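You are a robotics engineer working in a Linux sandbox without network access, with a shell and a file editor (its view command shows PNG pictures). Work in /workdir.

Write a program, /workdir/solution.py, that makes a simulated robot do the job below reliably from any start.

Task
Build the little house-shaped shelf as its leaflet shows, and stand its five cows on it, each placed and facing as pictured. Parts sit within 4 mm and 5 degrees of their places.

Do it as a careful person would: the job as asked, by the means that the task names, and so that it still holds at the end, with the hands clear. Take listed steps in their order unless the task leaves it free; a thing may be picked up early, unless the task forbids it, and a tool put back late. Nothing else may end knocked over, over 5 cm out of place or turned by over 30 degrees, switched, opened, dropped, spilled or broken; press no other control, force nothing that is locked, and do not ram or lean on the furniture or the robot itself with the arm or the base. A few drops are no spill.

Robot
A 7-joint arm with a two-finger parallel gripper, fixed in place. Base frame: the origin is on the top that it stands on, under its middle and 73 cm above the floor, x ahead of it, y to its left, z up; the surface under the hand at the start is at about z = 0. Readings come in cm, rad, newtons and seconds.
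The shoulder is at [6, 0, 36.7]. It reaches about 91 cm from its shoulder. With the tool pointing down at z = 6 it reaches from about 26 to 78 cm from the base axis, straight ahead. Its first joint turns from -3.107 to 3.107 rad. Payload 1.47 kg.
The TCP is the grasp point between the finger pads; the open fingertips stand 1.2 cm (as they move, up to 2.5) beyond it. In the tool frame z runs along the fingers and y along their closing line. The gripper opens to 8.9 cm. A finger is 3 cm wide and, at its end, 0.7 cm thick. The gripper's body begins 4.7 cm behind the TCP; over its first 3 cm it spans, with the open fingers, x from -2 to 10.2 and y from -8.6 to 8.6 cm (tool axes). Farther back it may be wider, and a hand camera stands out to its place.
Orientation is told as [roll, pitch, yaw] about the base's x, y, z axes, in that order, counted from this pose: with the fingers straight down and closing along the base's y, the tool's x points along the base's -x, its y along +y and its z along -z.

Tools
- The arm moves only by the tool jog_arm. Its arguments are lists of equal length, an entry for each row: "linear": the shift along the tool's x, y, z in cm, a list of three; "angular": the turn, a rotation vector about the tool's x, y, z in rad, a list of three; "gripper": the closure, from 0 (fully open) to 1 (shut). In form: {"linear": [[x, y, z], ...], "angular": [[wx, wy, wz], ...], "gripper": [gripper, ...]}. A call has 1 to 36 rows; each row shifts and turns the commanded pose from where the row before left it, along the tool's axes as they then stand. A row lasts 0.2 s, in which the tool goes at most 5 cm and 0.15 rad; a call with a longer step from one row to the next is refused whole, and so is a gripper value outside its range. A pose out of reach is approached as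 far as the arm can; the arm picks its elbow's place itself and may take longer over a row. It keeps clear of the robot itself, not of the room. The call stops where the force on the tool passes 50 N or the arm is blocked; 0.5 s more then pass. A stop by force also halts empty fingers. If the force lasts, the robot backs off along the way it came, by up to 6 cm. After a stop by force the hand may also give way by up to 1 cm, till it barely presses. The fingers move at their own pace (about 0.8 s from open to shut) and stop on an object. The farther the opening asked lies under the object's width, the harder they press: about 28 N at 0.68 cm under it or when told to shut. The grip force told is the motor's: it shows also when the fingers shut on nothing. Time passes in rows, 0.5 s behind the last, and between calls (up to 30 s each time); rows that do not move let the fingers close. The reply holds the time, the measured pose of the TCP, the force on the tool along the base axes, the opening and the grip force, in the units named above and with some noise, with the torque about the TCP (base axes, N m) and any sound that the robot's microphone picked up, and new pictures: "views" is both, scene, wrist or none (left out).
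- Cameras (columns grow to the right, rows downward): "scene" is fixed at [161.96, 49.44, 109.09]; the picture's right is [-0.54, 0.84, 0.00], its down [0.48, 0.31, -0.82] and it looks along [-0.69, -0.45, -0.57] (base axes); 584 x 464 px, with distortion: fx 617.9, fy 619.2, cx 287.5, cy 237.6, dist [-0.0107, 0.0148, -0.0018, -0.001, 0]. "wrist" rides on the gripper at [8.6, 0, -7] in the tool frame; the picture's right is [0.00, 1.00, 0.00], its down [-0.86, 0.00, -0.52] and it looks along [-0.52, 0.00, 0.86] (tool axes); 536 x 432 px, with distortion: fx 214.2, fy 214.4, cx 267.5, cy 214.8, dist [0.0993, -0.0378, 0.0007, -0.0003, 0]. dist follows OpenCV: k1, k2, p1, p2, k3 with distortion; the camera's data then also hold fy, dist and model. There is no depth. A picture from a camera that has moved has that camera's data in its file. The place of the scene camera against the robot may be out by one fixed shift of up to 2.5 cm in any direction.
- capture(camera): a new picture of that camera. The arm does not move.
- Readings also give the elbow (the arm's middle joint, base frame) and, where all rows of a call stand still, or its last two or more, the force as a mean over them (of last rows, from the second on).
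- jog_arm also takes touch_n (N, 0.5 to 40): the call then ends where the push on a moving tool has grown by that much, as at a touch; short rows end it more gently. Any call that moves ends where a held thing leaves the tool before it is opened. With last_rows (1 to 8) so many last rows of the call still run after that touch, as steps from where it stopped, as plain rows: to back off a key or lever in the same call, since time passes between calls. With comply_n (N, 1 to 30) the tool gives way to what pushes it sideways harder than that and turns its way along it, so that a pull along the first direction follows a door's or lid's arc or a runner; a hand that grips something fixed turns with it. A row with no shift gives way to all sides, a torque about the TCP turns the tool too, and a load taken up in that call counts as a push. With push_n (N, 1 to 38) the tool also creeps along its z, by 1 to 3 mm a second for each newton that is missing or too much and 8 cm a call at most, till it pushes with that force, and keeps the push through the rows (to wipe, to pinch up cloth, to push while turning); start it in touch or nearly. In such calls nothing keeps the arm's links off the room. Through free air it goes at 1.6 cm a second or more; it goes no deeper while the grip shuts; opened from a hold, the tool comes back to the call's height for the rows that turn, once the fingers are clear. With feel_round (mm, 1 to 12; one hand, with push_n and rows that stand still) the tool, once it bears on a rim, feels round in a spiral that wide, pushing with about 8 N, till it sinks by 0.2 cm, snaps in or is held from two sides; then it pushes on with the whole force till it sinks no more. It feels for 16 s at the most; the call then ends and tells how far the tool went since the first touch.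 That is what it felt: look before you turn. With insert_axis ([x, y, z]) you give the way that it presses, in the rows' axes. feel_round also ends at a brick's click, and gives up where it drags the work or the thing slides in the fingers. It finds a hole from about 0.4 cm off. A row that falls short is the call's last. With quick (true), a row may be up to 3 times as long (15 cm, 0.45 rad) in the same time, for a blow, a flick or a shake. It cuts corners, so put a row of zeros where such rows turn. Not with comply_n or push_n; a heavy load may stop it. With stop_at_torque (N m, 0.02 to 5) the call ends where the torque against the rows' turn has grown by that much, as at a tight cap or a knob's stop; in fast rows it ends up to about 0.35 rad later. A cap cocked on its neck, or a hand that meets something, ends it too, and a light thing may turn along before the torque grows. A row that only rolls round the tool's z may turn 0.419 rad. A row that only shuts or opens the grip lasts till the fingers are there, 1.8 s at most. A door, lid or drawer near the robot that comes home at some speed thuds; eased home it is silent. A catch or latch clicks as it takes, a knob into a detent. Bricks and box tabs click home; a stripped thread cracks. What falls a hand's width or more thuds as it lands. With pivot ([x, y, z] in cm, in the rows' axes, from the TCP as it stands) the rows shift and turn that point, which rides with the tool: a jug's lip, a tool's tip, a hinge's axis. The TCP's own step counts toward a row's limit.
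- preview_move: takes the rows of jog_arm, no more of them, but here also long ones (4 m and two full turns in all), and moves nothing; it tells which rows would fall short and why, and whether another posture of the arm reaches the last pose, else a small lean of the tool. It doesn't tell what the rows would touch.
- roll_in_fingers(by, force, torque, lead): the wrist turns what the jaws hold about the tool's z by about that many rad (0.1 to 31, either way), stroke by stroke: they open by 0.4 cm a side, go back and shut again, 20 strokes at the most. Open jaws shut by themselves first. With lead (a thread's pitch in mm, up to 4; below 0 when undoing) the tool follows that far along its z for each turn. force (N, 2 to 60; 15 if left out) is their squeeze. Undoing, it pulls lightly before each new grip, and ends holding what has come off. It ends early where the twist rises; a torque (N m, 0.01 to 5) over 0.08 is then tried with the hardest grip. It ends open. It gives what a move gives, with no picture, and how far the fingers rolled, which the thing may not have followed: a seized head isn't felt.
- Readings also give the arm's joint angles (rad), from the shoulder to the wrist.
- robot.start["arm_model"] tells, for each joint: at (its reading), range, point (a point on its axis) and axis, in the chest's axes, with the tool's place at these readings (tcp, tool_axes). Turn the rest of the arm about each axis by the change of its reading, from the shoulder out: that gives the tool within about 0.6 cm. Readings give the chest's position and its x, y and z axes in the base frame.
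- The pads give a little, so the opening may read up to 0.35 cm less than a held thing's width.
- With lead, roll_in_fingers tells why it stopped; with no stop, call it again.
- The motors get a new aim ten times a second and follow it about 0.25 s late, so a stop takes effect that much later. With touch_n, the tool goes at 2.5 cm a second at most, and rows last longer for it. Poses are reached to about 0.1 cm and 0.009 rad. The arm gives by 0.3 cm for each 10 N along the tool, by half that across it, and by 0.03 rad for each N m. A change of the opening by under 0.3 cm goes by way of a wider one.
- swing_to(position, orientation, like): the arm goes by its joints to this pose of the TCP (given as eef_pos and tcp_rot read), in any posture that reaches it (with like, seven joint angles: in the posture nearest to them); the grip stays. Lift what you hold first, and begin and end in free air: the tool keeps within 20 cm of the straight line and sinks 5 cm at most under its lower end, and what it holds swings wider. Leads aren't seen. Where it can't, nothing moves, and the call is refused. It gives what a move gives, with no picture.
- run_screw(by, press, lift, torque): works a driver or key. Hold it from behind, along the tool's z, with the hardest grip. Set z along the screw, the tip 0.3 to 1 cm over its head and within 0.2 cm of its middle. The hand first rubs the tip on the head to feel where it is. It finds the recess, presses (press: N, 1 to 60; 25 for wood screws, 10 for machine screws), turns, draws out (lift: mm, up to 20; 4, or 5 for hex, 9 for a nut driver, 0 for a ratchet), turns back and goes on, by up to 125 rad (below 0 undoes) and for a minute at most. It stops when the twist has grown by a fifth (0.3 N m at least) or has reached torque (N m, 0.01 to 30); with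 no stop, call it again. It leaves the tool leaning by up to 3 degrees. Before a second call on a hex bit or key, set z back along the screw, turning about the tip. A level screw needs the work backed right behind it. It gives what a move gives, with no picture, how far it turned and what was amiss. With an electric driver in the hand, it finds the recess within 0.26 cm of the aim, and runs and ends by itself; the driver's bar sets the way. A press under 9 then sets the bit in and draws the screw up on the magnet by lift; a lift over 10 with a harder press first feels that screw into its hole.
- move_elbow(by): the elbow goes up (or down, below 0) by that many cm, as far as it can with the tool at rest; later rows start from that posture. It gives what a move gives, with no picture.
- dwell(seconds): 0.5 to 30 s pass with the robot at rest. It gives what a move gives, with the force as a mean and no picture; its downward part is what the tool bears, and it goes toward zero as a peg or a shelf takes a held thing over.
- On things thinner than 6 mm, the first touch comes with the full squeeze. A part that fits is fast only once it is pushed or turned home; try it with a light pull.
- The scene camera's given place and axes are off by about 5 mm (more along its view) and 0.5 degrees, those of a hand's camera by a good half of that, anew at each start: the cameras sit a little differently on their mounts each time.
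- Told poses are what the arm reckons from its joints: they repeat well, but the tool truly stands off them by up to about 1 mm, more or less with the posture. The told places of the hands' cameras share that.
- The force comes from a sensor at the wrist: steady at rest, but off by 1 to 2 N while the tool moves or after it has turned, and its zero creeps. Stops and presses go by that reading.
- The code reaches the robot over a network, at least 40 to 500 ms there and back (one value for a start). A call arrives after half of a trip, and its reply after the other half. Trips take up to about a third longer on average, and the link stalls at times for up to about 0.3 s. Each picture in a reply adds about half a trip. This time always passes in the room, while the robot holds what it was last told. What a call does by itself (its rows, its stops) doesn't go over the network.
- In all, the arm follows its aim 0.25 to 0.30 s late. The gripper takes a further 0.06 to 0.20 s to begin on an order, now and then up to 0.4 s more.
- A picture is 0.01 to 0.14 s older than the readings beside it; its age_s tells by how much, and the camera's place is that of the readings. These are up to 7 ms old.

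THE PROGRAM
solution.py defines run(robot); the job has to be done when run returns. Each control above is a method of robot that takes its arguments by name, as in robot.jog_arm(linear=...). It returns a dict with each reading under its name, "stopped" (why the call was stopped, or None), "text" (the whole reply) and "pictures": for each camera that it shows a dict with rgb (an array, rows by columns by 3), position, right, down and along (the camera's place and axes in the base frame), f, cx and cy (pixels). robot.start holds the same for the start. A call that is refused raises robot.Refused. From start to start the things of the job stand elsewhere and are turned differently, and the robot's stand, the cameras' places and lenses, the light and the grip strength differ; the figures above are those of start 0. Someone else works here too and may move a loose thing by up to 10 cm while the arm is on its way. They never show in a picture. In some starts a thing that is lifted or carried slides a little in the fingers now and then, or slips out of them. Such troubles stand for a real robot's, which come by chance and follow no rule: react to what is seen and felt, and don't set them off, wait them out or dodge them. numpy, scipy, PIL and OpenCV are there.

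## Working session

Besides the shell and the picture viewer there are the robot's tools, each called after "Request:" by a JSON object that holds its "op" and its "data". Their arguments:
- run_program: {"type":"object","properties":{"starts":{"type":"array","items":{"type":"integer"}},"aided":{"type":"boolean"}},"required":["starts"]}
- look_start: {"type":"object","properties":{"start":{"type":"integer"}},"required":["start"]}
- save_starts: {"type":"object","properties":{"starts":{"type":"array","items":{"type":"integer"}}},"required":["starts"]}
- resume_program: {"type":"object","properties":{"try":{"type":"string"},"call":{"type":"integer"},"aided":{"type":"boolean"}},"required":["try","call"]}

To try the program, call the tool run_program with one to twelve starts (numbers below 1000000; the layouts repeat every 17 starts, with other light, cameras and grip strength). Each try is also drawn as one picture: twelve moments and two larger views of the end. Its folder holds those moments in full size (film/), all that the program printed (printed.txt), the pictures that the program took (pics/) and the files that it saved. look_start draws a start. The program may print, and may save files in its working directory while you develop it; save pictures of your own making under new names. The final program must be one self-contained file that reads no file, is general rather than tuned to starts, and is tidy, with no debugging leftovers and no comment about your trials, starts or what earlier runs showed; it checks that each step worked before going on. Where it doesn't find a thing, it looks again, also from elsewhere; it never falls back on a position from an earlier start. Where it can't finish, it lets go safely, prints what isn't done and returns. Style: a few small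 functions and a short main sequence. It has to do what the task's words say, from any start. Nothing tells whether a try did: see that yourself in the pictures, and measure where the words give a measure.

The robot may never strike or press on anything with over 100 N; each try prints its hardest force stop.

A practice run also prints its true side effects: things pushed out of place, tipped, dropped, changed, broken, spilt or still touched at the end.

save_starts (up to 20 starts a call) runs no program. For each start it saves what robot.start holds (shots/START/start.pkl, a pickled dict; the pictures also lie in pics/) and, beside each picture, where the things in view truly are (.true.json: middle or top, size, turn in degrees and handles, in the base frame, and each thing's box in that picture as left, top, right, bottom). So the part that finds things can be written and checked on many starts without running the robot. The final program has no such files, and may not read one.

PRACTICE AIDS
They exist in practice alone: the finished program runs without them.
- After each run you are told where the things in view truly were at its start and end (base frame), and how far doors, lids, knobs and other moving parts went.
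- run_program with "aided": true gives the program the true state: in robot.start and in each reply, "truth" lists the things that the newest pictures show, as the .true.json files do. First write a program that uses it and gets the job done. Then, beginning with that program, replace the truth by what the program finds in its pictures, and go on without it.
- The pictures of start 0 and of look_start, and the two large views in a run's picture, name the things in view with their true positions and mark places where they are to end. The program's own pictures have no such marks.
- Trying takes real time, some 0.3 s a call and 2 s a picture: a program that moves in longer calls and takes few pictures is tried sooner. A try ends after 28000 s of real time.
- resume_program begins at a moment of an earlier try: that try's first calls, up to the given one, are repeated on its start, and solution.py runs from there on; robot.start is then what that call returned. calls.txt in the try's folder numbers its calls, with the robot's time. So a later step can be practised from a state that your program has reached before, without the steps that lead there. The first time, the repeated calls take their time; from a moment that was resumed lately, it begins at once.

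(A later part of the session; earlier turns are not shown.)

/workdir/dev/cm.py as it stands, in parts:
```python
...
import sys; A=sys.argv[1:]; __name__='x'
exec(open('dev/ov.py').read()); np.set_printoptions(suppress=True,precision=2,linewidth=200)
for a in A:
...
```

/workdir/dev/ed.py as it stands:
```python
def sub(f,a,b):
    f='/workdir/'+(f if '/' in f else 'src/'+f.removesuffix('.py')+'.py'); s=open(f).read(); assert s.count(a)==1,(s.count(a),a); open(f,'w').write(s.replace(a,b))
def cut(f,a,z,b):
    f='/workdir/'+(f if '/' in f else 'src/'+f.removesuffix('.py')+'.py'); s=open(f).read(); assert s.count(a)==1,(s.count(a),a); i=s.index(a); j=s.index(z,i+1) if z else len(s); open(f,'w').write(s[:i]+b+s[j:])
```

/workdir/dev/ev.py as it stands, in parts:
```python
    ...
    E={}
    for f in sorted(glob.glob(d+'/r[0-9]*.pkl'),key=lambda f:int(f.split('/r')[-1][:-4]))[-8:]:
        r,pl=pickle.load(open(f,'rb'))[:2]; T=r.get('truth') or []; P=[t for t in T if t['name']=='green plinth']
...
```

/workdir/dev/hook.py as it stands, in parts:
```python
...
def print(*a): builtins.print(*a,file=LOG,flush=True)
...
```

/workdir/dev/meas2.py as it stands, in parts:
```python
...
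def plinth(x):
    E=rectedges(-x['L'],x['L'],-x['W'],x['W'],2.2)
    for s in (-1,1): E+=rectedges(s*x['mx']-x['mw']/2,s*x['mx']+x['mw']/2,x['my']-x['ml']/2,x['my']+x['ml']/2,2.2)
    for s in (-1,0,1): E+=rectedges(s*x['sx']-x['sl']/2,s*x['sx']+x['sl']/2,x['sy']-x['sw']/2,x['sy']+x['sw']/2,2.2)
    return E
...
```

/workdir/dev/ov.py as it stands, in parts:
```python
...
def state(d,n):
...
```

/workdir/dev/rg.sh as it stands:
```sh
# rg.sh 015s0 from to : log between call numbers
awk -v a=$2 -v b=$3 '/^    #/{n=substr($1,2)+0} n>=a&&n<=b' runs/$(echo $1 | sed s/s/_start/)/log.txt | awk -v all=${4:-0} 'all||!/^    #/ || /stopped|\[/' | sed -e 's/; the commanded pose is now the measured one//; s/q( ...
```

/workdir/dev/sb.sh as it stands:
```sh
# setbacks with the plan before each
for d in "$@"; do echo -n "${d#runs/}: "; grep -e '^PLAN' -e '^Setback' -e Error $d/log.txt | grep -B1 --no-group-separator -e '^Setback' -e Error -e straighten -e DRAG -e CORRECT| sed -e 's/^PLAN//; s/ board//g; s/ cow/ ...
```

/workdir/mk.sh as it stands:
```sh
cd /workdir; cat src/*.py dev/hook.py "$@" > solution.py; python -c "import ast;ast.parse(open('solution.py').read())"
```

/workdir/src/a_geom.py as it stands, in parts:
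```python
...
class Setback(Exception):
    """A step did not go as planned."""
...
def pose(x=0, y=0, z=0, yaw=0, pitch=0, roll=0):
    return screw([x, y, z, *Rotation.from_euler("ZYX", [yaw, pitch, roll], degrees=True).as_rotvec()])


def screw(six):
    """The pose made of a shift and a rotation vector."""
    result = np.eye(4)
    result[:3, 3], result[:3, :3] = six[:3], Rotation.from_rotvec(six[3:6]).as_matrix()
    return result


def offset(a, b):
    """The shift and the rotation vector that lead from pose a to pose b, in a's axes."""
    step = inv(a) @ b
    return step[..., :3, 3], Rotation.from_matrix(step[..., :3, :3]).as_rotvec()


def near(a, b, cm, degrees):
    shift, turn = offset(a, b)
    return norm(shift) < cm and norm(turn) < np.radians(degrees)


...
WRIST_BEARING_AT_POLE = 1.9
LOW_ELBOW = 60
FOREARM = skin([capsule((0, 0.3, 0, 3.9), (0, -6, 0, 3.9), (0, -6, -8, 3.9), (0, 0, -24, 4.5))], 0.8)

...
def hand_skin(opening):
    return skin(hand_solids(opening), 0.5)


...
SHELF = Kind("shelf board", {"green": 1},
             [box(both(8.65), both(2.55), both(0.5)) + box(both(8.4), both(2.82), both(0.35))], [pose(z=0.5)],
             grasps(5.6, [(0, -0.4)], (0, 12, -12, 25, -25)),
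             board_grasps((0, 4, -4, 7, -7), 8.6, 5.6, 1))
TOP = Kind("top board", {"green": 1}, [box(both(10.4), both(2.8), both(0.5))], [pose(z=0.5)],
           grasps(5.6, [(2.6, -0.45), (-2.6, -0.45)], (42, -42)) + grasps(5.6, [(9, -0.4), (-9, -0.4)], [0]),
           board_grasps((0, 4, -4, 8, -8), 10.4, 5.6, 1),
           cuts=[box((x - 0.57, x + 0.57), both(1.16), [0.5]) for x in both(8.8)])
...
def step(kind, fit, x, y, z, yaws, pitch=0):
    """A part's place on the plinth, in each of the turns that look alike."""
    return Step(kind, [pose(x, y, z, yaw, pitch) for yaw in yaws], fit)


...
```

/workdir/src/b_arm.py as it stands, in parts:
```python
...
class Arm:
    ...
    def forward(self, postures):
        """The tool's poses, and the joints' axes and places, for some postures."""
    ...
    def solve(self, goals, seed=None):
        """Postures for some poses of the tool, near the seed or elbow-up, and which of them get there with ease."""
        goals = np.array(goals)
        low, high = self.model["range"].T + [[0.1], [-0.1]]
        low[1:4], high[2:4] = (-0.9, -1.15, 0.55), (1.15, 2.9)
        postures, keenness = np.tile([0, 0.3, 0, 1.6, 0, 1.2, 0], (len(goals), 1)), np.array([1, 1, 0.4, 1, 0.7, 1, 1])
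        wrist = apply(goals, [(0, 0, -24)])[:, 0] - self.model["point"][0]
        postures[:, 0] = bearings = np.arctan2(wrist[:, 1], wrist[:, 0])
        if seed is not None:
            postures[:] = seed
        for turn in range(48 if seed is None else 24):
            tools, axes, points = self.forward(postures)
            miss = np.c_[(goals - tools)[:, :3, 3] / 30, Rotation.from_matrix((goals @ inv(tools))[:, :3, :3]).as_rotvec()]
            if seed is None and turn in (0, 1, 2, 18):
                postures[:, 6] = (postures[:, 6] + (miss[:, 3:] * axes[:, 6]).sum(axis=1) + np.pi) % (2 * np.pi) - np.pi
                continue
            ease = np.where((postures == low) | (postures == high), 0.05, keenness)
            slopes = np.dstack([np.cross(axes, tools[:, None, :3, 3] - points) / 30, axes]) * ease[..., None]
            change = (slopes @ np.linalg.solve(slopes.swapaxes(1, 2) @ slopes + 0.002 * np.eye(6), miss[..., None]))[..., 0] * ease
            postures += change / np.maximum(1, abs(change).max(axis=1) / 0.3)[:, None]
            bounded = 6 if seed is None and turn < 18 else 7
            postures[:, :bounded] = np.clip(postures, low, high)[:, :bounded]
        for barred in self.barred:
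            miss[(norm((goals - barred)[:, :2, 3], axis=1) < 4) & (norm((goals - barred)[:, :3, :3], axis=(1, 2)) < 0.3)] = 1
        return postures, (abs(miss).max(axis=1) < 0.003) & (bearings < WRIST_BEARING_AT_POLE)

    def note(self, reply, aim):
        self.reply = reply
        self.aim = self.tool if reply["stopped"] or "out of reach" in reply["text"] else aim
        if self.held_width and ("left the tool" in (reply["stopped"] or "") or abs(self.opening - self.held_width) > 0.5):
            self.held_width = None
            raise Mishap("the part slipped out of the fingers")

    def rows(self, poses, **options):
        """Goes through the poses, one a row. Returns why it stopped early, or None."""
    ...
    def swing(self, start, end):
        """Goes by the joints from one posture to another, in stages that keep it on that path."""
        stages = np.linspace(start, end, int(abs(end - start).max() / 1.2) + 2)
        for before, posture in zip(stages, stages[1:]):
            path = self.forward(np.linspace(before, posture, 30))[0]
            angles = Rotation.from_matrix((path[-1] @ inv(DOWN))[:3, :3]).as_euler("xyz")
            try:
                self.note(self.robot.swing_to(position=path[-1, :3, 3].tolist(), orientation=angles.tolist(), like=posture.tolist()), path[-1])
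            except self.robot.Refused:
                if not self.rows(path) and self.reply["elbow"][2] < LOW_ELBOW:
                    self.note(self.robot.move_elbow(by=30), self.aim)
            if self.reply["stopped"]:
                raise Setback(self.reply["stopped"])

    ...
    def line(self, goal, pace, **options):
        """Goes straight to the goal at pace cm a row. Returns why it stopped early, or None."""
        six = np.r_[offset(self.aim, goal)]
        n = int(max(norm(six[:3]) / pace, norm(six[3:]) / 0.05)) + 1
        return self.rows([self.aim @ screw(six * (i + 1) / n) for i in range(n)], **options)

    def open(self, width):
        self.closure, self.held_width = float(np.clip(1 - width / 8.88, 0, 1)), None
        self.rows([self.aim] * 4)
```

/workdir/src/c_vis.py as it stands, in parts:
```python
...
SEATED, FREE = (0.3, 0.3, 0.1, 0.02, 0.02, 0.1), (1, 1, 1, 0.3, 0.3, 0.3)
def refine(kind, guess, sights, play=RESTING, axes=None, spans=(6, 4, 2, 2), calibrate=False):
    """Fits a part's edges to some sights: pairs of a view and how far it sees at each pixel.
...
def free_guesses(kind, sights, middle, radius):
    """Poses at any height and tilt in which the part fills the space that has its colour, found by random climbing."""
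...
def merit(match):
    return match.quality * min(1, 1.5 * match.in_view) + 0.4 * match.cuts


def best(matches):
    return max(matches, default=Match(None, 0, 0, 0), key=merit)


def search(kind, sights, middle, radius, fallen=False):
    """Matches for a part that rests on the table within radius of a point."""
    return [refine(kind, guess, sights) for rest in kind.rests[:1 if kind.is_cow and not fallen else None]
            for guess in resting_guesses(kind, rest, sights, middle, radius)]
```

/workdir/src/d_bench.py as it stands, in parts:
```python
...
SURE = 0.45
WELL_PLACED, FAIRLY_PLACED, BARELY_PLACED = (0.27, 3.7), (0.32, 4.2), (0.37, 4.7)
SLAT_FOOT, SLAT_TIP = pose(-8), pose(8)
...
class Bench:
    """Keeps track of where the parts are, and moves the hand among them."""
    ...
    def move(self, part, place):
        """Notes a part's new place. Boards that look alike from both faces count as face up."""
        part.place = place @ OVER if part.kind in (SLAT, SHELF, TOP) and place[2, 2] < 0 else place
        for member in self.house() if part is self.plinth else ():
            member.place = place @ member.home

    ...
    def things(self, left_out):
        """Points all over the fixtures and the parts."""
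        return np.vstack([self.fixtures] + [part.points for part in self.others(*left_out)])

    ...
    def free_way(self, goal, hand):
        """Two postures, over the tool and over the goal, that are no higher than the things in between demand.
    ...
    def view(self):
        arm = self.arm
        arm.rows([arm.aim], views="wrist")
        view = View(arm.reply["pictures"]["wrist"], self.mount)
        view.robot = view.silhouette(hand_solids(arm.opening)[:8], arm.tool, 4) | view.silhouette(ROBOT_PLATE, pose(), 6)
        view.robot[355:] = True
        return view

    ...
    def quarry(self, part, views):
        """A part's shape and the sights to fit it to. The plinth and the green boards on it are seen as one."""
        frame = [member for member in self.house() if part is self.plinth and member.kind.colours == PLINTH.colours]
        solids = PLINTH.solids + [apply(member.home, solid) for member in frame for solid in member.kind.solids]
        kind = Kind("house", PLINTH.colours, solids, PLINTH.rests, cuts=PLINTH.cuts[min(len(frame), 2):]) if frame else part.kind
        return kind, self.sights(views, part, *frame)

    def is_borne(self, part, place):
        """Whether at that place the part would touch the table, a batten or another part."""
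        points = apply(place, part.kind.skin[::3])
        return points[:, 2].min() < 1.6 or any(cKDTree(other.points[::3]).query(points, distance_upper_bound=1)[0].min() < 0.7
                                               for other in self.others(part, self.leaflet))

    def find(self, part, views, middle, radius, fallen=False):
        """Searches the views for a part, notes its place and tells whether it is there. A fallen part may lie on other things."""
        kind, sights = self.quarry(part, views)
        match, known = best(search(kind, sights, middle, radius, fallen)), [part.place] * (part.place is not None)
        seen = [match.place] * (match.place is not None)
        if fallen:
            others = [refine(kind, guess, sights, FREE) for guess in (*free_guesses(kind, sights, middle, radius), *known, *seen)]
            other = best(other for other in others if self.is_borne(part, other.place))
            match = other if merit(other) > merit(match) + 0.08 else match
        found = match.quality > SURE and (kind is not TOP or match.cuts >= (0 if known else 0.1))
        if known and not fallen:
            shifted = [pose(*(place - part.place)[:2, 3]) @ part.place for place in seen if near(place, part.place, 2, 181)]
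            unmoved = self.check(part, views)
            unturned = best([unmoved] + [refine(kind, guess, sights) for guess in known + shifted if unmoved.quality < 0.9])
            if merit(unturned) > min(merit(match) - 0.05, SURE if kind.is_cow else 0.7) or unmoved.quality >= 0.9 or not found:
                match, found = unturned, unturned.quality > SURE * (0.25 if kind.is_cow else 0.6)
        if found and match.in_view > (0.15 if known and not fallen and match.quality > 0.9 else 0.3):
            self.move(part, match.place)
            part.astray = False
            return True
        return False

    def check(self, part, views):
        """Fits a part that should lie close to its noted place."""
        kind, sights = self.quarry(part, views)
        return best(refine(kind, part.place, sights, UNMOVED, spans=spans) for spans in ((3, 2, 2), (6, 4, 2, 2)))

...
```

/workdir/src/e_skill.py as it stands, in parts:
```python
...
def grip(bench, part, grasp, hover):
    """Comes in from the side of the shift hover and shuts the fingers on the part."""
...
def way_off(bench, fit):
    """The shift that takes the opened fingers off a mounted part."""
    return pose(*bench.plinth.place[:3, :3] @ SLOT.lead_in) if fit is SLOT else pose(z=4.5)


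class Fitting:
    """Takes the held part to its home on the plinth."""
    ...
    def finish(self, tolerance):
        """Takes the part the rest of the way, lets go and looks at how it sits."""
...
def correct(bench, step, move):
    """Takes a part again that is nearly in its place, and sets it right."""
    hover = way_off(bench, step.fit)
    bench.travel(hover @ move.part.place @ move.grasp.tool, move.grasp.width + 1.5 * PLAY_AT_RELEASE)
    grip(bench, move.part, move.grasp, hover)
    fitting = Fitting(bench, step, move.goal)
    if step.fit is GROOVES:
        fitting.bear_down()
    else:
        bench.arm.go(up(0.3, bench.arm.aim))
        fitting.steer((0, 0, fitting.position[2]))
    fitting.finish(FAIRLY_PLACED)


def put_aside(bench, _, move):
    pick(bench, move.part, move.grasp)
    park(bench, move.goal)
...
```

```bash
cd /workdir; grep -n -E "^PLAN|^Setback" runs/030_start160/log.txt | tail -12 | cut -c1-90; n=$(grep -n "Setback: the arm falls" runs/030_start160/log.txt | head -1 | cut -d: -f1); m=$(grep -n "Setback: the force" runs/030_start160/log.txt | head -1 | cut -d: -f1); sed -n "$((n-7)),$((n+2))p;$((m-9)),$((m+2))p" runs/030_start160/log.txt | cut -c1-260 | sed 's/^ *//'
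```

```text
787:PLAN#553 white cow : 13 g5 home
839:PLAN#586 white cow : 13 g19 CORRECT
875:PLAN#608 top board : 5 g0 home
951:PLAN#652 yellow cow : 10 g13 park(13 -28 2)
979:Setback: the arm falls short
986:Setback: the arm falls short
990:Setback: the force on the tool passed its limit at 54 N (the readings are from after t
1029:PLAN#698 yellow cow : 10 g0 home
1091:PLAN#735 yellow cow : 10 g0 CORRECT
1136:PLAN#764 roof : 2 g0 home
1154:Setback: the part slipped out of the fingers
1189:PLAN#798 roof : 2 g0 home
REFUSED#667 swing_to it found no way there; nothing moved (-0.9 -0.3 -0.4 2.7 0.4 1.2 -2.6)
#668 jog 30  t1543 (22.41 -17.61 22.67) F(0.1 -0.1 1.4) w 2.03 21.0 q(-3.1 1.2 1.8 2.7 -0.6 1.3 -1.7)  
#669 mov 0 by=30 t1544 (22.39 -17.60 22.67) F(0.0 -0.1 1.5) w 2.03 20.7 q(-3.1 1.2 1.8 2.7 -0.6 1.3 -1.7)  ['out of reach, approached as far as the arm can: row 1']
REFUSED#669 swing_to it found no way there; nothing moved (-1.9 -0.3 0.0 2.8 0.8 1.1 -2.4)
#670 jog 30  t1548 (20.34 -21.12 22.62) F(0.1 -0.3 1.7) w 2.03 20.8 q(-3.1 2.0 1.8 2.6 -1.0 1.8 -1.1)  ['out of reach, approached as far as the arm can: row 10 (row 10: joint 1, 2 at its end (1 is at the shoulder); short by 0.5 cm and 0.035 rad)']
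#671 mov 0 by=30 t1549 (20.35 -21.11 22.62) F(0.2 -0.1 1.7) w 2.03 20.9 q(-3.1 2.0 1.8 2.6 -1.0 1.8 -1.1)  ['out of reach, approached as far as the arm can: row 1']
#672 jog 28  t1550 (20.39 -21.24 22.49) F(0.4 -0.3 1.9) w 2.03 20.6 q(-3.1 2.1 1.8 2.6 -1.0 1.8 -1.1)  ['out of reach, approached as far as the arm can: row 1 (row 1: joint 1, 2 at its end (1 is at the shoulder); short by 0.6 cm and 0.017 rad)']
Setback: the arm falls short
#673 jog 4  t1551 (20.38 -21.24 22.49) F(0.0 -0.2 1.8) w 2.03 21.0 q(-3.1 2.0 1.8 2.6 -1.0 1.8 -1.1)  
#674 jog 1  t1552 (20.38 -21.24 22.49) F(0.1 -0.1 1.8) w 2.03 21.2 q(-3.1 2.0 1.8 2.6 -1.0 1.8 -1.1)  
#674 jog 1  t1552 (20.38 -21.24 22.49) F(0.1 -0.1 1.8) w 2.03 21.2 q(-3.1 2.0 1.8 2.6 -1.0 1.8 -1.1)  
REFUSED#674 swing_to it found no way there; nothing moved (-1.8 0.4 0.1 2.5 0.7 0.9 -2.8)
#675 jog 30  t1556 (20.62 -25.99 24.59) F(0.0 -0.3 1.6) w 2.03 21.1 q(-3.1 2.1 1.8 2.5 -1.1 1.7 -1.2)  ['out of reach, approached as far as the arm can: row 10 (row 10: joint 1, 2 at its end (1 is at the shoulder); short by 0.5 cm and 0.017 rad)']
#676 mov 0 by=30 t1557 (20.62 -25.98 24.59) F(0.1 -0.3 1.7) w 2.03 21.2 q(-3.1 2.1 1.8 2.5 -1.1 1.7 -1.2)  ['out of reach, approached as far as the arm can: row 1']
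#677 jog 29  t1558 (20.45 -26.31 24.10) F(0.1 -0.1 1.5) w 2.03 20.8 q(-3.1 2.1 1.8 2.5 -1.1 1.7 -1.2)  ['out of reach, approached as far as the arm can: row 2 (row 2: joint 1, 2 at its end (1 is at the shoulder); short by 0.8 cm and 0.017 rad)']
Setback: the arm falls short
#678 jog 4  t1559 (20.46 -26.30 24.11) F(0.1 -0.0 1.6) w 2.03 21.2 q(-3.1 2.1 1.8 2.5 -1.1 1.7 -1.2)  
#679 jog 1  t1560 (20.46 -26.30 24.11) F(0.0 -0.1 1.6) w 2.03 21.0 q(-3.1 2.1 1.8 2.5 -1.1 1.7 -1.2)  
#680 swi 0  t1563 (26.10 -13.03 13.01) F(0.4 -1.6 6.4) w 2.08 20.6 q(-2.7 1.2 1.4 2.7 -0.9 1.1 -1.8) the force on the tool passed its limit at 54 N (the readings are from after the stop); the commanded pose is now the measured one ['stops so far: 1, the ha
Setback: the force on the tool passed its limit at 54 N (the readings are from after the stop); the commanded pose is now the measured one
#681 jog 4  t1564 (26.11 -12.96 13.03) F(0.7 -1.0 5.6) w 2.08 21.0 q(-2.7 1.2 1.4 2.7 -0.9 1.1 -1.8)  ['stops so far: 1, the hardest at 54 N']
#682 jog 1  t1566 (26.11 -12.96 13.03) F(0.6 -1.0 5.5) w 2.08 20.8 q(-2.7 1.2 1.4 2.7 -0.9 1.1 -1.8)  ['stops so far: 1, the hardest at 54 N']
```

```bash
cd /workdir; grep -B3 "Setback: the slat" runs/030_start157/log.txt | grep -v "^--\|Setback" | cut -c1-170 | uniq | head -12; W=400 sh dev/sb.sh runs/030_start157; sh dev/rg.sh 030s166 255 300 | grep -E "pink|Setb|PLAN|verify" | head -12
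```

```text
  check#424 slat q0.76 v0.16 c0.00 (-0.01 -0.00 -0.00)(0.0 -0.0 0.2)
  find#424 slat False  q0.76 v0.15 (0.00 0.00 0.00)(0.0 -0.0 -0.0) [([43.9, -28.5, 9.3], 2.0, 0), ([54.3, -28.4, 9.3], 2.0, 2), ([49.1, -28.0, 9.3], 2.0, 2)]
  check#456 slat q0.83 v0.18 c0.00 (0.24 0.01 0.00)(0.0 -0.0 1.4)
  find#456 slat False  q0.87 v0.17 (0.00 0.00 0.00)(0.0 0.0 0.0) [([43.9, -28.5, 9.3], 2.0, 0), ([54.3, -28.4, 9.3], 2.0, 2), ([49.1, -28.0, 9.3], 2.0, 2)]
  check#488 slat q0.77 v0.22 c0.00 (0.00 0.00 0.00)(0.0 -0.0 0.4)
  find#488 slat False  q0.82 v0.21 (0.00 0.00 0.00)(0.0 -0.0 -0.0) [([43.9, -28.5, 9.3], 2.0, 0), ([54.3, -28.4, 9.3], 2.0, 2), ([49.1, -28.0, 9.3], 2.0, 2)]
  check#522 slat q0.88 v0.18 c0.00 (0.01 -0.01 -0.00)(0.0 -0.0 0.1)
  find#522 slat False  q0.88 v0.18 (0.00 0.00 0.00)(0.0 -0.0 -0.0) [([43.9, -28.5, 9.3], 2.0, 0), ([54.3, -28.1, 9.3], 2.0, 0), ([49.1, -28.0, 9.3], 2.0, 2)]
  check#548 slat q0.86 v0.19 c0.00 (-0.03 0.00 0.00)(0.0 -0.0 0.6)
  find#548 slat False  q0.89 v0.19 (0.00 0.00 0.00)(0.0 0.0 0.0) [([43.9, -28.5, 9.3], 2.0, 0), ([54.3, -28.1, 9.3], 2.0, 0), ([49.1, -28.0, 9.3], 2.0, 2)]
030_start157: #25 side:4 g3|#57 side:3 DRAG P|#133 black:14 g4|#164 black:14 g14 CORRECT|#191 pink:11 g4|#228 pink:11 g14 CORRECT|#419 slat:9 g223 P|!slat is not where it was|#451 straighten|#451 slat:9 g223 P|!slat is not where it was|#483 straighten|#483 slat:9 g223 P|!slat is not where it was|#515 straighten|#515 slat:9 g224 P|!slat is not where it was|#541 slat:9 g224 P|!slat is not where it was|#648 brown:

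verify#264 shelf 6 q0.98 v0.35 (-.00 -.07 .02)(.2 .2 -1.2)
PLAN#264 shelf board : 6 g0 CORRECT
Setback: the fingers met something beside the shelf board
stock#285 pink  11 q0.17 v1.00 (-.07 -.31 .02)(.2 -.3 1.2)
find#297 pink c False FALLEN q0.11 v1.00 (38.5 -8.7 4.5)(45 0 0) [([38.4, -8.5, 4.6], 47.0, 0)]
```

```bash
cd /workdir; sed -n 12,32p src/d_bench.py; sed -n 92,172p src/d_bench.py; grep -H REFUSED runs/02[0-9]*/log.txt runs/030*/log.txt | sed 's/runs\///; s/_start/s/; s/\/log.txt: *REFUSED//; s/swing_to it found no way there; nothing moved//' | cut -c1-120
```

```text
    def __init__(self, kind):
        self.kind, self.place, self.home, self.astray = kind, None, None, False

    @property
    def points(self):
        return apply(self.place, self.kind.skin)


def cells(points):
    return tuple(np.moveaxis(np.clip(np.int32(points[..., :2] / CELL + 600), 0, 1199), -1, 0))


def height_map(points, margin):
    """How high some points stand over each cell of the table, widened by the margin and raised by a bit less."""
    heights = np.zeros((1200, 1200), np.float32)
    np.maximum.at(heights, cells(points), np.float32(points[:, 2] + margin - 0.45))
    return cv2.dilate(heights, cv2.getStructuringElement(cv2.MORPH_ELLIPSE, (2 * round(margin / CELL) + 1,) * 2))


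def above(heights, place, body):
    def peril(self, spots):
        """How near some spots are to the rim of the known table or of the arm's reach, where what drops may be lost."""
        rim = ConvexHull(np.vstack([self.bare.data, self.leaflet.points[:, :2]])).equations
        return np.maximum((spots @ rim[:, :2].T + rim[:, 2]).max(axis=1) + 13, norm(spots, axis=1) - 68).clip(0)

    def can_reach(self, tools, openings, heights):
        """Which poses of the tool are clear of everything and in reach, also from a little above."""
        tools, openings = np.array(tools), np.broadcast_to(openings, len(tools))
        good = np.array([tool[2, 2] < 0.2 and above(heights, tool, hand) and above(heights, way_out(tool, 4) @ tool, hand[::3])
                         for tool, hand in zip(tools, map(hand_skin, openings))], bool)
        if good.any():
            postures, reached = self.arm.solve(tools[good])
            clear = [above(heights, wrist, FOREARM) for wrist in self.arm.wrists(postures)]
            good[good] = reached & clear & self.arm.solve(up(4, tools[good]), postures)[1]
        return good

    def free_way(self, goal, hand):
        """Two postures, over the tool and over the goal, that are no higher than the things in between demand.

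        If possible there is room for a held part to pivot in the fingers.
        """
        arm, lifts = self.arm, np.array([pose(z=z) for z in range(40)])
        rise, fall = arm.solve(lifts @ arm.aim, arm.joints)[0], arm.solve(lifts @ goal, arm.solve([goal])[0][0])[0]
        for margin, pivots in ((2.2, (0, 20, -20)), (0.6, [0])):
            heights = np.maximum(self.heights(margin), 20 if self.plinth.astray else 1.5)
            body = np.vstack([hand] + [apply(pose(pitch=pivot) @ self.in_hand, self.held.kind.skin[::9]) for pivot in pivots if self.held])
            for level in range(0, 56, 2):
                i, j = np.int32(np.clip([level - arm.aim[2, 3], level - goal[2, 3]], 0, 39))
                postures = np.linspace(rise[i], fall[j], 60)
                if all(above(heights, tool, body) and above(heights, wrist, FOREARM)
                       for tool, wrist in zip(arm.forward(postures)[0], arm.wrists(postures))):
                    return postures[[0, -1]]
        raise Setback("there is no free way for the hand")

    def travel_over(self, goal, opening=None):
        """Goes up and across to above the goal."""
        arm, self.escape = self.arm, pose()
        postures = self.free_way(goal, np.vstack([hand_skin(arm.opening), hand_skin(opening or arm.opening)])[::3])
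        start = arm.forward(postures)[0][0]
        if not near(arm.aim, start, 0.5, 2) and arm.line(start, 0.7):
            raise Setback(arm.reply["stopped"])
        if opening:
            arm.open(opening)
        arm.swing(*postures)

    def travel(self, goal, opening=None):
        self.travel_over(goal, opening)
        self.arm.go(goal)

    def view(self):
        arm = self.arm
        arm.rows([arm.aim], views="wrist")
        view = View(arm.reply["pictures"]["wrist"], self.mount)
        view.robot = view.silhouette(hand_solids(arm.opening)[:8], arm.tool, 4) | view.silhouette(ROBOT_PLATE, pose(), 6)
        view.robot[355:] = True
        return view

    def look_from(self, tools):
        """A picture from the first of these poses of the tool that the hand gets to."""
        for tool in compress(tools, self.can_reach(tools, self.arm.opening, self.heights(2.8))):
            with suppress(Setback):
                self.travel(tool)
                return self.view()
        raise Setback("there is no place to look from")

    def look_at(self, point, distance, bearing, leans):
        """A picture of a point from about that far. The hand leans toward the bearing, and the camera is on its other side."""
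        return self.look_from([pose(*point, bearing + turn, lean) @ pose(z=distance + back) @ DOWN
                               for back, turn, lean in product((0, 6, 14, 25), (0, 25, -25, 60, -60, 120, -120), leans)])

    def look_at_house(self, point, distance, *slants):
        """Pictures of a point in the house. A slant tells how far the hand is turned from the front, and how far it leans that way."""
        front = np.degrees(np.arctan2(*-self.plinth.place[1::-1, 1]))
        return [self.look_at(apply(self.plinth.place, [point])[0], distance, front + side, (lean, lean - 10, lean + 10)) for side, lean in slants]

    def overview(self, middle):
        """Pictures of the whole table around a point, from high above."""
        return [self.look_from([pose(6, yaw=outward(middle) + turn) @ pose(reach, 0, OVERHEAD, 180, 26) @ DOWN for reach in (42, 36)])
                for turn in (-50, -20, 10, 40)]

    def sights(self, views, *parts):
020s51#121  (-1.6 0.4 0.9 2.0 2.3 -0.1 1.4)
020s51#627  (0.3 -0.7 -0.9 2.9 2.0 -0.1 -2.7)
020s53#336  (-0.9 -0.9 0.2 2.8 -2.0 0.3 -0.2)
020s53#349  (-1.2 -0.1 0.3 2.0 -0.7 1.0 -0.4)
020s53#407  (1.0 -0.4 -1.1 2.8 2.0 -0.3 -2.3)
020s53#544  (-0.8 -0.1 0.7 2.7 -1.6 0.3 0.6)
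020s54#815  (-1.7 -0.3 0.5 2.3 -0.1 1.7 2.0)
020s54#816  (-1.1 -0.3 0.3 2.3 -0.4 1.5 0.9)
020s54#817  (-0.5 -0.3 0.1 2.4 -0.7 1.3 -0.1)
020s54#818  (0.0 -0.2 -0.1 2.4 -1.1 1.2 -1.1)
020s54#820  (0.5 -0.4 -0.6 2.3 -1.0 1.3 -1.3)
020s54#821  (-0.4 -0.2 -0.0 2.3 -0.6 0.9 -1.8)
020s54#828  (0.4 -0.6 -0.6 2.3 -0.9 1.2 -1.4)
020s54#829  (-0.2 -0.3 -0.0 2.4 -0.6 0.9 -1.5)
020s54#832  (0.3 -0.5 -0.5 2.2 -0.7 1.3 -1.6)
020s54#833  (-0.5 -0.1 -0.0 2.1 -0.3 1.0 -2.0)
020s54#947  (-0.0 -0.6 -0.7 2.2 -0.6 1.6 -2.2)
020s54#948  (-1.1 -0.3 -0.3 2.2 0.0 1.8 -3.0)
020s56#414  (0.3 -0.6 -0.7 2.9 2.1 -0.1 -2.5)
020s65#296  (-1.7 -0.1 0.5 2.1 0.2 1.7 2.1)
020s65#297  (-1.4 0.1 0.3 2.0 0.3 1.8 1.3)
020s65#298  (-1.0 0.2 0.0 1.9 0.4 1.8 0.5)
020s65#301  (-1.1 0.5 0.0 1.5 0.4 2.0 0.5)
020s65#325  (-1.3 -0.7 -0.3 2.9 -0.2 0.9 3.0)
021s53#368  (-0.9 -0.9 0.2 2.8 -2.0 0.3 -0.2)
021s53#381  (-1.2 -0.1 0.3 2.0 -0.7 1.0 -0.4)
021s53#424  (1.0 -0.4 -1.1 2.8 2.0 -0.3 -2.3)
021s61#174  (-0.2 1.2 -0.3 1.0 0.1 1.2 1.8)
021s62#891  (1.6 -0.5 -0.9 2.6 1.8 -0.4 -1.6)
021s62#892  (1.8 -0.7 -1.0 2.8 2.3 -0.8 -2.7)
021s64#191  (-0.7 0.3 0.6 2.1 1.8 0.1 0.4)
021s64#192  (-1.0 0.3 0.9 2.1 2.4 -0.2 1.4)
021s64#193  (-1.2 0.2 1.1 2.2 3.0 -0.5 2.4)
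021s64#805  (-0.8 -0.9 0.2 2.6 -0.6 0.3 0.1)
021s64#806  (-0.1 -0.9 -0.0 2.7 0.3 1.1 -1.1)
021s64#810  (-0.7 -0.6 0.3 2.4 -0.5 0.3 -0.4)
021s64#811  (-0.3 -0.5 0.0 2.5 0.4 1.1 -1.3)
021s75#684  (-0.1 -0.3 -1.1 2.9 2.1 -0.2 -0.3)
021s82#385  (-1.7 -0.1 0.5 2.1 0.2 1.7 2.1)
021s82#386  (-1.4 0.1 0.3 2.0 0.3 1.8 1.3)
021s82#387  (-1.0 0.2 0.0 1.9 0.5 1.8 0.5)
021s82#390  (-1.1 0.5 0.0 1.5 0.4 2.0 0.5)
022s85#749  (0.3 -0.7 -0.9 2.9 2.1 -0.2 -2.8)
022s86#94  (-1.4 -0.6 0.8 2.9 -2.7 -0.1 0.2)
022s87#354  (-0.9 -0.9 0.2 2.8 -2.0 0.3 -0.2)
022s87#367  (-1.2 -0.1 0.3 2.0 -0.7 1.0 -0.4)
022s96#124  (-0.7 -0.4 0.7 2.5 -1.9 -0.3 -1.1)
022s96#229  (-0.8 -0.2 0.9 2.4 0.2 1.1 1.8)
022s96#230  (-0.5 -0.1 0.7 2.4 0.1 1.0 0.6)
022s96#231  (-0.2 -0.1 0.5 2.4 0.1 1.0 -0.6)
022s96#232  (0.0 -0.1 0.3 2.4 0.1 1.0 -1.8)
022s96#233  (0.3 -0.0 0.1 2.4 0.1 1.0 -3.0)
022s99#305  (-1.8 -0.1 0.6 2.1 0.2 1.7 2.1)
022s99#306  (-1.4 0.1 0.3 2.0 0.3 1.8 1.3)
022s99#307  (-1.0 0.2 0.0 1.9 0.4 1.8 0.5)
022s99#310  (-1.1 0.5 0.0 1.4 0.4 2.0 0.5)
023s101#205  (-1.3 -0.4 1.1 2.9 1.3 0.4 1.4)
023s109#77  (-1.0 -0.3 0.6 2.3 -0.1 1.7 1.9)
023s109#78  (-1.1 -0.4 0.5 2.4 -0.3 1.4 0.9)
023s109#79  (-1.1 -0.5 0.3 2.5 -0.4 1.1 -0.1)
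023s109#80  (-1.2 -0.6 0.2 2.7 -0.6 0.7 -1.1)
023s109#81  (-1.2 -0.8 0.0 2.8 -0.7 0.4 -2.1)
023s109#84  (-0.8 -0.6 -0.1 2.4 -0.8 0.8 -1.9)
023s109#86  (-0.5 -0.4 -0.3 2.6 -1.9 0.9 -1.0)
023s84#436  (-1.5 0.1 0.4 2.0 0.4 1.7 1.8)
023s84#437  (-0.9 0.5 0.1 1.6 0.6 1.8 0.7)
023s98#112  (-0.7 0.3 0.6 2.0 1.8 0.1 0.4)
023s98#113  (-1.0 0.3 0.9 2.1 2.4 -0.2 1.4)
023s98#114  (-1.2 0.2 1.1 2.2 3.0 -0.5 2.4)
025s120#90  (-1.4 -0.6 0.8 2.9 -2.8 -0.1 0.2)
025s124#520  (0.3 -0.6 -0.7 2.9 2.1 -0.1 -2.5)
025s132#119  (-0.7 0.3 0.7 2.1 1.8 0.1 0.4)
025s132#120  (-1.0 0.3 0.9 2.1 2.4 -0.2 1.4)
025s132#121  (-1.2 0.2 1.1 2.2 3.0 -0.5 2.3)
026s136#635  (0.3 -0.7 -1.0 2.9 2.2 -0.2 -2.9)
026s138#343  (-1.4 -0.5 0.6 2.3 -1.8 0.1 -1.4)
026s140#36  (-0.5 0.7 0.1 1.6 1.4 1.1 -0.9)
026s143#494  (-2.3 -0.9 1.1 2.9 1.3 1.0 0.8)
026s143#583  (-0.9 -0.3 -0.3 2.8 -0.7 0.2 1.2)
026s143#677  (0.1 -0.4 -0.8 2.7 0.0 1.3 -2.8)
026s143#678  (-0.9 -0.4 -0.4 2.7 0.4 1.2 -2.6)
026s143#679  (-1.9 -0.3 0.0 2.8 0.8 1.1 -2.4)
026s143#683  (-1.8 0.4 0.1 2.5 0.7 0.9 -2.9)
026s143#687  (-1.6 0.5 0.0 2.3 0.4 1.0 -2.9)
026s150#334  (-1.3 -0.7 -0.3 2.9 -0.2 0.9 3.0)
026s151#541  (-0.5 0.1 0.1 2.4 1.7 0.2 -2.0)
029s160#81  (-1.0 -0.3 0.6 2.2 -0.1 1.7 1.9)
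029s160#82  (-1.1 -0.4 0.5 2.3 -0.3 1.4 0.9)
029s160#83  (-1.1 -0.6 0.3 2.5 -0.4 1.1 -0.1)
029s160#84  (-1.1 -0.7 0.2 2.6 -0.5 0.8 -1.1)
029s160#85  (-1.2 -0.8 0.0 2.8 -0.7 0.5 -2.2)
029s160#88  (-0.7 -0.6 -0.1 2.4 -0.8 0.9 -1.9)
029s160#473  (-2.3 -0.7 1.1 2.9 1.3 0.7 0.8)
029s160#699  (0.1 -0.4 -0.8 2.7 0.0 1.3 -2.8)
029s160#701  (-0.9 -0.4 -0.4 2.7 0.4 1.2 -2.6)
029s160#703  (-1.9 -0.3 0.0 2.8 0.8 1.1 -2.4)
029s160#708  (-1.8 0.4 0.1 2.5 0.7 0.9 -2.9)
029s160#713  (-1.6 0.5 0.0 2.3 0.4 1.0 -2.9)
030s157#36  (-0.5 0.7 0.1 1.6 1.4 1.1 -0.9)
030s160#78  (-1.0 -0.3 0.6 2.2 -0.1 1.7 1.9)
030s160#79  (-1.0 -0.4 0.4 2.3 -0.3 1.4 0.9)
030s160#80  (-1.1 -0.6 0.3 2.5 -0.4 1.1 -0.1)
030s160#81  (-1.1 -0.7 0.1 2.6 -0.6 0.8 -1.1)
030s160#82  (-1.2 -0.8 -0.0 2.8 -0.7 0.5 -2.2)
030s160#85  (-0.8 -0.6 -0.1 2.4 -0.8 0.8 -1.9)
030s160#446  (-2.5 -0.9 1.1 2.9 1.3 0.9 0.7)
030s160#665  (0.1 -0.4 -0.8 2.7 0.0 1.3 -2.8)
030s160#667  (-0.9 -0.3 -0.4 2.7 0.4 1.2 -2.6)
030s160#669  (-1.9 -0.3 0.0 2.8 0.8 1.1 -2.4)
030s160#674  (-1.8 0.4 0.1 2.5 0.7 0.9 -2.8)
030s160#683  (-2.3 0.9 0.6 2.4 -0.1 1.9 -1.9)
030s161#349  (-1.2 -0.7 -0.4 2.9 -0.3 0.9 -3.0)
030s166#120  (-0.7 0.3 0.7 2.1 1.8 0.1 0.4)
030s166#121  (-1.0 0.2 0.9 2.1 2.4 -0.2 1.4)
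030s166#122  (-1.2 0.2 1.1 2.2 3.0 -0.5 2.4)
```

```bash
cd /workdir; sed -n 951,972p runs/030_start160/log.txt | grep '^    #' | cut -c5-130; python - <<'E'
import re,glob
for f in sorted(glob.glob('runs/02[0-9]*/log.txt')+glob.glob('runs/030*/log.txt')):
    q=[(n,[float(x) for x in s.split()]) for n,s in re.findall(r'#(\d+) .*? q\(([^)]*)\)',open(f).read())]
    w=[(n,v) for n,v in q if abs(v[2])>1.45 or v[1]>1.55]
    if w: print(f[5:18],len(w),w[0])
E
```

```text
#653 jog 4  t1495 (21.27 -33.15 25.37) F(-0.2 -0.2 -1.2) w 3.2 0.1 q(-1.3 -0.2 -0.0 2.5 0.5 0.9 1.1)  
#654 swi 0  t1497 (31.01 -20.98 23.95) F(-0.4 -0.3 -0.0) w 3.2 0.0 q(-0.8 -0.2 -0.2 2.5 0.4 1.1 0.1)  
#655 swi 0  t1499 (33.41 -7.79 22.79) F(-0.3 -0.4 0.7) w 3.2 0.2 q(-0.2 -0.2 -0.3 2.5 0.3 1.2 -0.9)  
#656 swi 0  t1501 (30.10 2.70 22.08) F(-0.2 -0.2 -0.3) w 3.2 0.1 q(0.4 -0.2 -0.4 2.6 0.2 1.3 -1.9)  
#657 swi 0  t1504 (24.19 8.85 22.01) F(-0.1 0.3 -1.6) w 3.2 0.1 q(0.9 -0.2 -0.6 2.6 0.1 1.4 -3.0)  
#658 jog 19  t1508 (24.20 8.85 9.00) F(0.0 0.0 -1.6) w 3.2 0.0 q(0.3 0.3 0.0 2.6 0.1 1.0 -3.1)  
#659 jog 1 views=wrist t1509 (24.18 8.84 9.02) F(-0.0 0.1 -1.3) w 3.2 0.1 q(0.3 0.3 0.0 2.6 0.1 1.0 -3.1)  
#660 jog 1  t1511 (24.08 8.78 9.02) F(-0.3 0.1 -1.3) w 3.2 0.1 q(0.3 0.3 0.1 2.6 0.1 1.0 -3.1)  
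#661 jog 14 touch=6 t1514 (24.08 8.75 3.57) F(0.2 -0.1 0.1) w 3.2 0.0 q(0.2 0.5 0.1 2.6 0.1 0.8 -3.0)  
#662 jog 4  t1516 (24.09 8.75 3.56) F(0.0 -0.1 0.1) w 2.03 20.8 q(0.2 0.5 0.1 2.6 0.1 0.8 -3.0)  
#663 jog 5  t1518 (24.08 8.74 6.53) F(-0.1 0.1 -0.5) w 2.03 20.8 q(0.2 0.4 0.2 2.6 0.1 0.9 -3.0)  
#664 jog 18  t1523 (24.10 -3.28 6.62) F(0.1 -0.1 -0.4) w 2.03 21.2 q(-0.4 0.4 0.3 2.6 -0.3 0.9 -3.1)  
#665 jog 22  t1528 (24.05 -3.31 21.62) F(0.1 0.0 -0.5) w 2.03 20.7 q(-1.9 0.6 1.9 2.6 -0.5 1.6 -2.8)  
#666 jog 30  t1535 (23.99 -7.69 22.86) F(0.0 -0.2 0.8) w 2.03 21.1 q(-2.5 0.8 1.9 2.6 -0.4 1.4 -2.4)  
#667 mov 0 by=30 t1536 (24.02 -7.66 22.84) F(-0.0 -0.0 0.9) w 2.03 20.8 q(-2.9 0.4 2.3 2.6 -0.0 1.4 -2.7)  ['out of reach, app
020_start51/l 7 ('361', [0.9, -0.5, -2.2, 2.7, -0.6, 0.8, -2.6])
020_start53/l 12 ('329', [0.7, -0.5, -1.8, 2.9, -2.0, 0.9, 2.5])
020_start54/l 143 ('814', [0.2, 0.8, -1.9, 2.2, 0.5, 1.9, 2.5])
020_start58/l 2 ('113', [0.5, 0.5, -1.8, 2.4, 0.8, 1.5, 3.1])
020_start65/l 26 ('127', [-1.4, -1.3, 1.8, 2.7, 1.7, 1.3, 2.1])
020_start66/l 1 ('493', [-1.0, 1.3, 1.5, 0.3, -0.8, 2.1, 1.2])
021_start53/l 12 ('361', [0.7, -0.5, -1.8, 2.9, -2.0, 0.9, 2.5])
021_start57/l 5 ('196', [1.3, -0.7, -2.1, 2.7, -2.0, 0.5, 1.5])
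021_start61/l 21 ('170', [-0.5, 1.6, -0.2, 0.4, -0.5, 0.9, 0.7])
021_start64/l 10 ('196', [-1.9, 0.4, 1.8, 2.4, 2.8, -0.4, 2.5])
021_start75/l 1 ('114', [0.5, 0.5, -1.7, 2.4, 0.8, 1.4, 3.1])
021_start82/l 27 ('385', [0.6, 0.4, -2.0, 2.2, 0.2, 1.7, 2.8])
021_start83/l 3 ('758', [-0.7, 1.6, 0.2, 0.5, 0.3, 0.7, -1.0])
022_start85/l 5 ('398', [0.9, -0.5, -2.2, 2.7, -0.6, 0.8, -2.7])
022_start87/l 12 ('347', [0.7, -0.5, -1.8, 2.9, -2.0, 0.9, 2.5])
022_start88/l 7 ('584', [0.7, -0.8, -2.3, 2.4, -0.6, 1.1, -2.6])
022_start91/l 8 ('196', [1.5, -0.7, -2.1, 2.6, -1.1, 0.7, -2.3])
022_start92/l 1 ('113', [0.5, 0.4, -1.7, 2.4, 0.8, 1.4, 3.1])
022_start96/l 29 ('229', [2.0, 0.3, -1.9, 2.4, 0.3, 1.1, 2.9])
022_start99/l 27 ('305', [0.6, 0.4, -2.0, 2.2, 0.2, 1.7, 2.8])
023_start101/ 7 ('454', [0.7, -0.5, -2.3, 2.7, -0.6, 0.8, -2.7])
023_start105/ 7 ('252', [1.6, 0.8, -1.8, 2.3, 0.6, 1.5, 2.4])
023_start109/ 19 ('76', [1.6, 0.5, -1.8, 2.2, 0.2, 1.8, 2.7])
023_start84/l 6 ('212', [-0.7, 1.7, 0.3, 0.5, 0.3, 0.2, -0.8])
023_start95/l 7 ('412', [0.7, -0.6, -2.3, 2.5, -0.6, 1.0, -2.6])
023_start98/l 1 ('117', [-1.8, 0.4, 1.8, 2.4, 2.8, -0.4, 2.4])
025_start126/ 1 ('118', [0.5, 0.5, -1.7, 2.4, 0.8, 1.4, 3.1])
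025_start132/ 1 ('124', [-1.9, 0.4, 1.8, 2.4, 2.7, -0.4, 2.6])
025_start134/ 2 ('261', [-0.3, 1.6, -0.2, 0.6, -0.7, 0.7, -0.0])
026_start136/ 18 ('303', [1.0, -0.4, -2.2, 2.7, -0.6, 0.8, -2.7])
026_start138/ 12 ('324', [0.8, -0.5, -1.8, 2.9, -2.0, 0.9, 2.5])
026_start142/ 8 ('202', [1.3, -0.7, -2.1, 2.7, -2.0, 0.5, 1.5])
026_start143/ 18 ('227', [0.5, 0.4, -1.7, 2.4, 0.8, 1.4, 3.1])
026_start146/ 23 ('32', [-0.6, 1.6, 0.1, 0.4, 0.4, 1.7, -2.4])
026_start150/ 13 ('289', [-3.1, -1.4, 1.8, 2.3, 1.1, 1.6, 2.2])
029_start160/ 31 ('80', [1.6, 0.4, -1.8, 2.2, 0.2, 1.8, 2.7])
030_start160/ 30 ('77', [1.6, 0.4, -1.8, 2.2, 0.2, 1.8, 2.7])
030_start161/ 7 ('352', [0.7, -0.3, -2.6, 2.8, -1.1, 0.2, -2.4])
030_start166/ 1 ('125', [-1.9, 0.3, 1.8, 2.4, 2.9, -0.4, 2.5])
```

```bash
cd /workdir; sh dev/rg.sh 030s166 265 330 | grep -v TRUE | head -9 | cut -c1-130; sed -n 172,184p src/d_bench.py; sed -n 36,50p src/d_bench.py
```

```text
#267 jog 12 touch=6 t656 (41.55 -5.92 11.20) F(-.3 -.3 1.3) w 6.33 .1  st 12 
Setback: the fingers met something beside the shelf board
find#285 shelf  True FALLEN q0.68 v0.71 (42.3 -6.2 9.9)(45 -0 36) [([41.4, -6.0, 9.1], 45.0, 0)]
stock#285 side  3 q0.94 v0.57 (-.02 .01 .02)(.3 .2 .6)
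stock#285 side  4 q0.92 v0.59 (-.01 -.06 .05)(.3 -.1 -1.1)
stock#285 pink  11 q0.17 v1.00 (-.07 -.31 .02)(.2 -.3 1.2)
stock#285 black 14 q0.20 v1.00 (-.02 -.00 -.08)(.1 -.1 2.2)
find#297 pink c False FALLEN q0.11 v1.00 (38.5 -8.7 4.5)(45 0 0) [([38.4, -8.5, 4.6], 47.0, 0)]
find#307 pink c False FALLEN q0.15 v1.00 (38.5 -8.7 4.5)(45 0 0) [([38.4, -8.5, 4.6], 47.0, 0)]
    def sights(self, views, *parts):
        """Pairs each view with how far it sees past the other parts. It sees nothing where they look alike."""
        result = []
        for view in views:
            limit = np.float32(~view.robot) * FAR
            for other in set(self.parts) - set(parts):
                if other.place is not None:
                    depths = view.depths(other.kind, self.arm.tool @ self.in_hand if other is self.held else other.place)
                    alike = other.kind.colours == parts[0].kind.colours or other.kind.is_cow and parts[0].kind.is_cow
                    limit = np.minimum(limit, depths * (depths == FAR) if alike else depths)
            result.append((view, limit))
        return result


def way_out(tool, height):
    """The shift that raises the tool by that height without moving it across its pads."""
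    way = (0, 0, 1) - tool[2, 1] * tool[:3, 1]
    return pose(*way * height / max(way[2], 0.3))


def outward(point):
    """The direction, in degrees, from the shoulder to a point."""
    return np.degrees(np.arctan2(point[1], point[0] - 6))


class Bench:
    """Keeps track of where the parts are, and moves the hand among them."""
```

```bash
cd /workdir; sed -n 184,197p src/d_bench.py; grep -n "^def merit" -A8 src/c_vis.py; cat > dev/t1.py <<'E'
import sys; __name__='x'
exec(open('dev/ov.py').read()); np.set_printoptions(suppress=True,precision=2,linewidth=200)
d='runs/030_start166'; ns=sorted(int(f.split('/r')[-1][:-4]) for f in glob.glob(d+'/r[0-9]*.pkl')); V=[]
for k in [n for n in ns if 267<n<=285]:
    b,r=state(d,k); b.arm.rows=lambda *a,**k:None; V.append(b.view())
p=[p for p in b.parts if p.kind is SHELF][0]; kind,S=b.quarry(p,V); m=refine(kind,p.place,S,FREE)
print(len(V),m[1:],merit(m),m.place[:3,3],b.is_borne(p,m.place))
print(b.find(p,V[::-1],p.place[:3,3],10,True),p.place[:3,3])
E
python dev/t1.py
```

```text
    def quarry(self, part, views):
        """A part's shape and the sights to fit it to. The plinth and the green boards on it are seen as one."""
        frame = [member for member in self.house() if part is self.plinth and member.kind.colours == PLINTH.colours]
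        solids = PLINTH.solids + [apply(member.home, solid) for member in frame for solid in member.kind.solids]
        kind = Kind("house", PLINTH.colours, solids, PLINTH.rests, cuts=PLINTH.cuts[min(len(frame), 2):]) if frame else part.kind
        return kind, self.sights(views, part, *frame)

    def is_borne(self, part, place):
        """Whether at that place the part would touch the table, a batten or another part."""
        points = apply(place, part.kind.skin[::3])
        return points[:, 2].min() < 1.6 or any(cKDTree(other.points[::3]).query(points, distance_upper_bound=1)[0].min() < 0.7
                                               for other in self.others(part, self.leaflet))

219:def merit(match):
220-    return match.quality * min(1, 1.5 * match.in_view) + 0.4 * match.cuts
221-
222-
223-def best(matches):
224-    return max(matches, default=Match(None, 0, 0, 0), key=merit)
225-
226-
227-def search(kind, sights, middle, radius, fallen=False):
5 (np.float64(0.9137133019630235), np.float64(0.34394904458598724), np.float64(0.0)) 0.4714062258535344 [41.5  -5.93  8.97] True
True [42.28 -6.25  9.93]
```

```bash
cd /workdir/dev; cat > p.py <<'E'
from ed import *
cut('d_bench','    def find(self, part','    def check(self','''    def locate(self, part, views, middle, radius, fallen):
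        """Where the views show a part, or None. A fallen part may lie on other things."""
        known = [part.place] * (part.place is not None)
        unmoved = best(self.check(part, views) for _ in known)
        if unmoved.quality >= 0.9 and unmoved.in_view > 0.2:
            return unmoved.place
        kind, sights = self.quarry(part, views)
        match = best(search(kind, sights, middle, radius, fallen))
        seen = [match.place] * (match.place is not None)
        if fallen:
            others = [refine(kind, guess, sights, FREE) for guess in (*free_guesses(kind, sights, middle, radius), *known, *seen)]
            other = best(other for other in others if self.is_borne(part, other.place))
            match = other if merit(other) > merit(match) + 0.08 else match
        found = match.quality > SURE and (kind is not TOP or match.cuts >= (0 if known else 0.1))
        if known and not fallen:
            shifted = [pose(*(place - part.place)[:2, 3]) @ part.place for place in seen if near(place, part.place, 2, 181)]
            unturned = best([unmoved] + [refine(kind, guess, sights) for guess in known + shifted])
            if merit(unturned) > min(merit(match) - 0.05, SURE if kind.is_cow else 0.7) or not found:
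                match, found = unturned, unturned.quality > SURE * (0.25 if kind.is_cow else 0.6)
        return match.place if found and match.in_view > 0.3 else None

    def find(self, part, views, middle, radius, fallen=False):
        """Searches the views for a part, notes its place and tells whether it is there."""
        place = self.locate(part, views, middle, radius, fallen)
        if place is not None:
            self.move(part, place)
            part.astray = False
        return place is not None

''')
sub('a_geom','LOW_ELBOW = 60\n','')
sub('b_arm','''                if not self.rows(path) and self.reply["elbow"][2] < LOW_ELBOW:
                    self.note(self.robot.move_elbow(by=30), self.aim)
''','''                self.rows(path)
''')
sub('b_arm','''        low[1:4], high[2:4] = (-0.9''','''        if seed is None or abs(seed[..., 2]).max() < 1.3:
            low[1:4], high[2:4] = (-0.9''')
sub('d_bench','''        for margin, pivots in (''','''        rise[0] = arm.joints
        for margin, pivots in (''')
cut('d_bench','        """Goes up and across to above the goal."""','        if opening:\n            arm.open(opening)','''        """Goes up and across to above the goal. Where the arm takes another posture as it rises, the way is planned anew."""
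        arm, self.escape = self.arm, pose()
        hand = np.vstack([hand_skin(arm.opening), hand_skin(opening or arm.opening)])[::3]
        for _ in range(3):
            postures = self.free_way(goal, hand)
            start = arm.forward(postures)[0][0]
            if not near(arm.aim, start, 0.5, 2) and arm.line(start, 0.7):
                raise Setback(arm.reply["stopped"])
            if abs(arm.joints - postures[0]).max() < 0.8:
                break
''')
sub('e_skill','''    """Takes a part again that is nearly in its place, and sets it right."""
    hover = way_off(bench, step.fit)
''','''    """Takes a part again that is nearly in its place, and sets it right, allowing for how it last drifted out of that grasp."""
    hover = way_off(bench, step.fit)
''')
sub('e_skill','''    grip(bench, move.part, move.grasp, hover)
    fitting = Fitting(bench, step, move.goal)
''','''    grip(bench, move.part, move.grasp, hover)
    fitting = Fitting(bench, step, move.goal @ inv(move.part.drifts.get(move.grasp, pose())))
''')
sub('e_skill','''    fitting.finish(FAIRLY_PLACED)
''','''    fitting.finish(FAIRLY_PLACED)
    aim = bench.plinth.place @ fitting.home
    if step.kind.is_cow and near(aim, move.part.place, 0.7, 13):
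        move.part.drifts[move.grasp] = screw(np.r_[offset(aim, move.part.place)] * (0.8, 0.8, 0, 0, 0, 0.9))
''')
sub('d_bench','''self.home, self.astray = kind, None, None, False''','''self.home, self.astray, self.drifts = kind, None, None, False, {}''')
sub('d_bench','(0.27, 3.7), (0.32, 4.2), (0.37, 4.7)','(0.26, 3.7), (0.28, 4), (0.3, 4.2)')
E
python p.py; cd ..; python dev/t1.py; cat > dev/tight.py <<'E'
_ih=Bench.is_home
Bench.is_home=lambda b,p,t:_ih(b,p,(0.1,1.4) if p.kind.is_cow and t is not FAIRLY_PLACED and not p.drifts else t)
E
sh mk.sh dev/tight.py; awk 'length>150' src/*.py | wc -l
```

```text
5 (np.float64(0.9137133019630235), np.float64(0.34394904458598724), np.float64(0.0)) 0.4714062258535344 [41.5  -5.93  8.97] True
True [42.28 -6.25  9.93]
0
```

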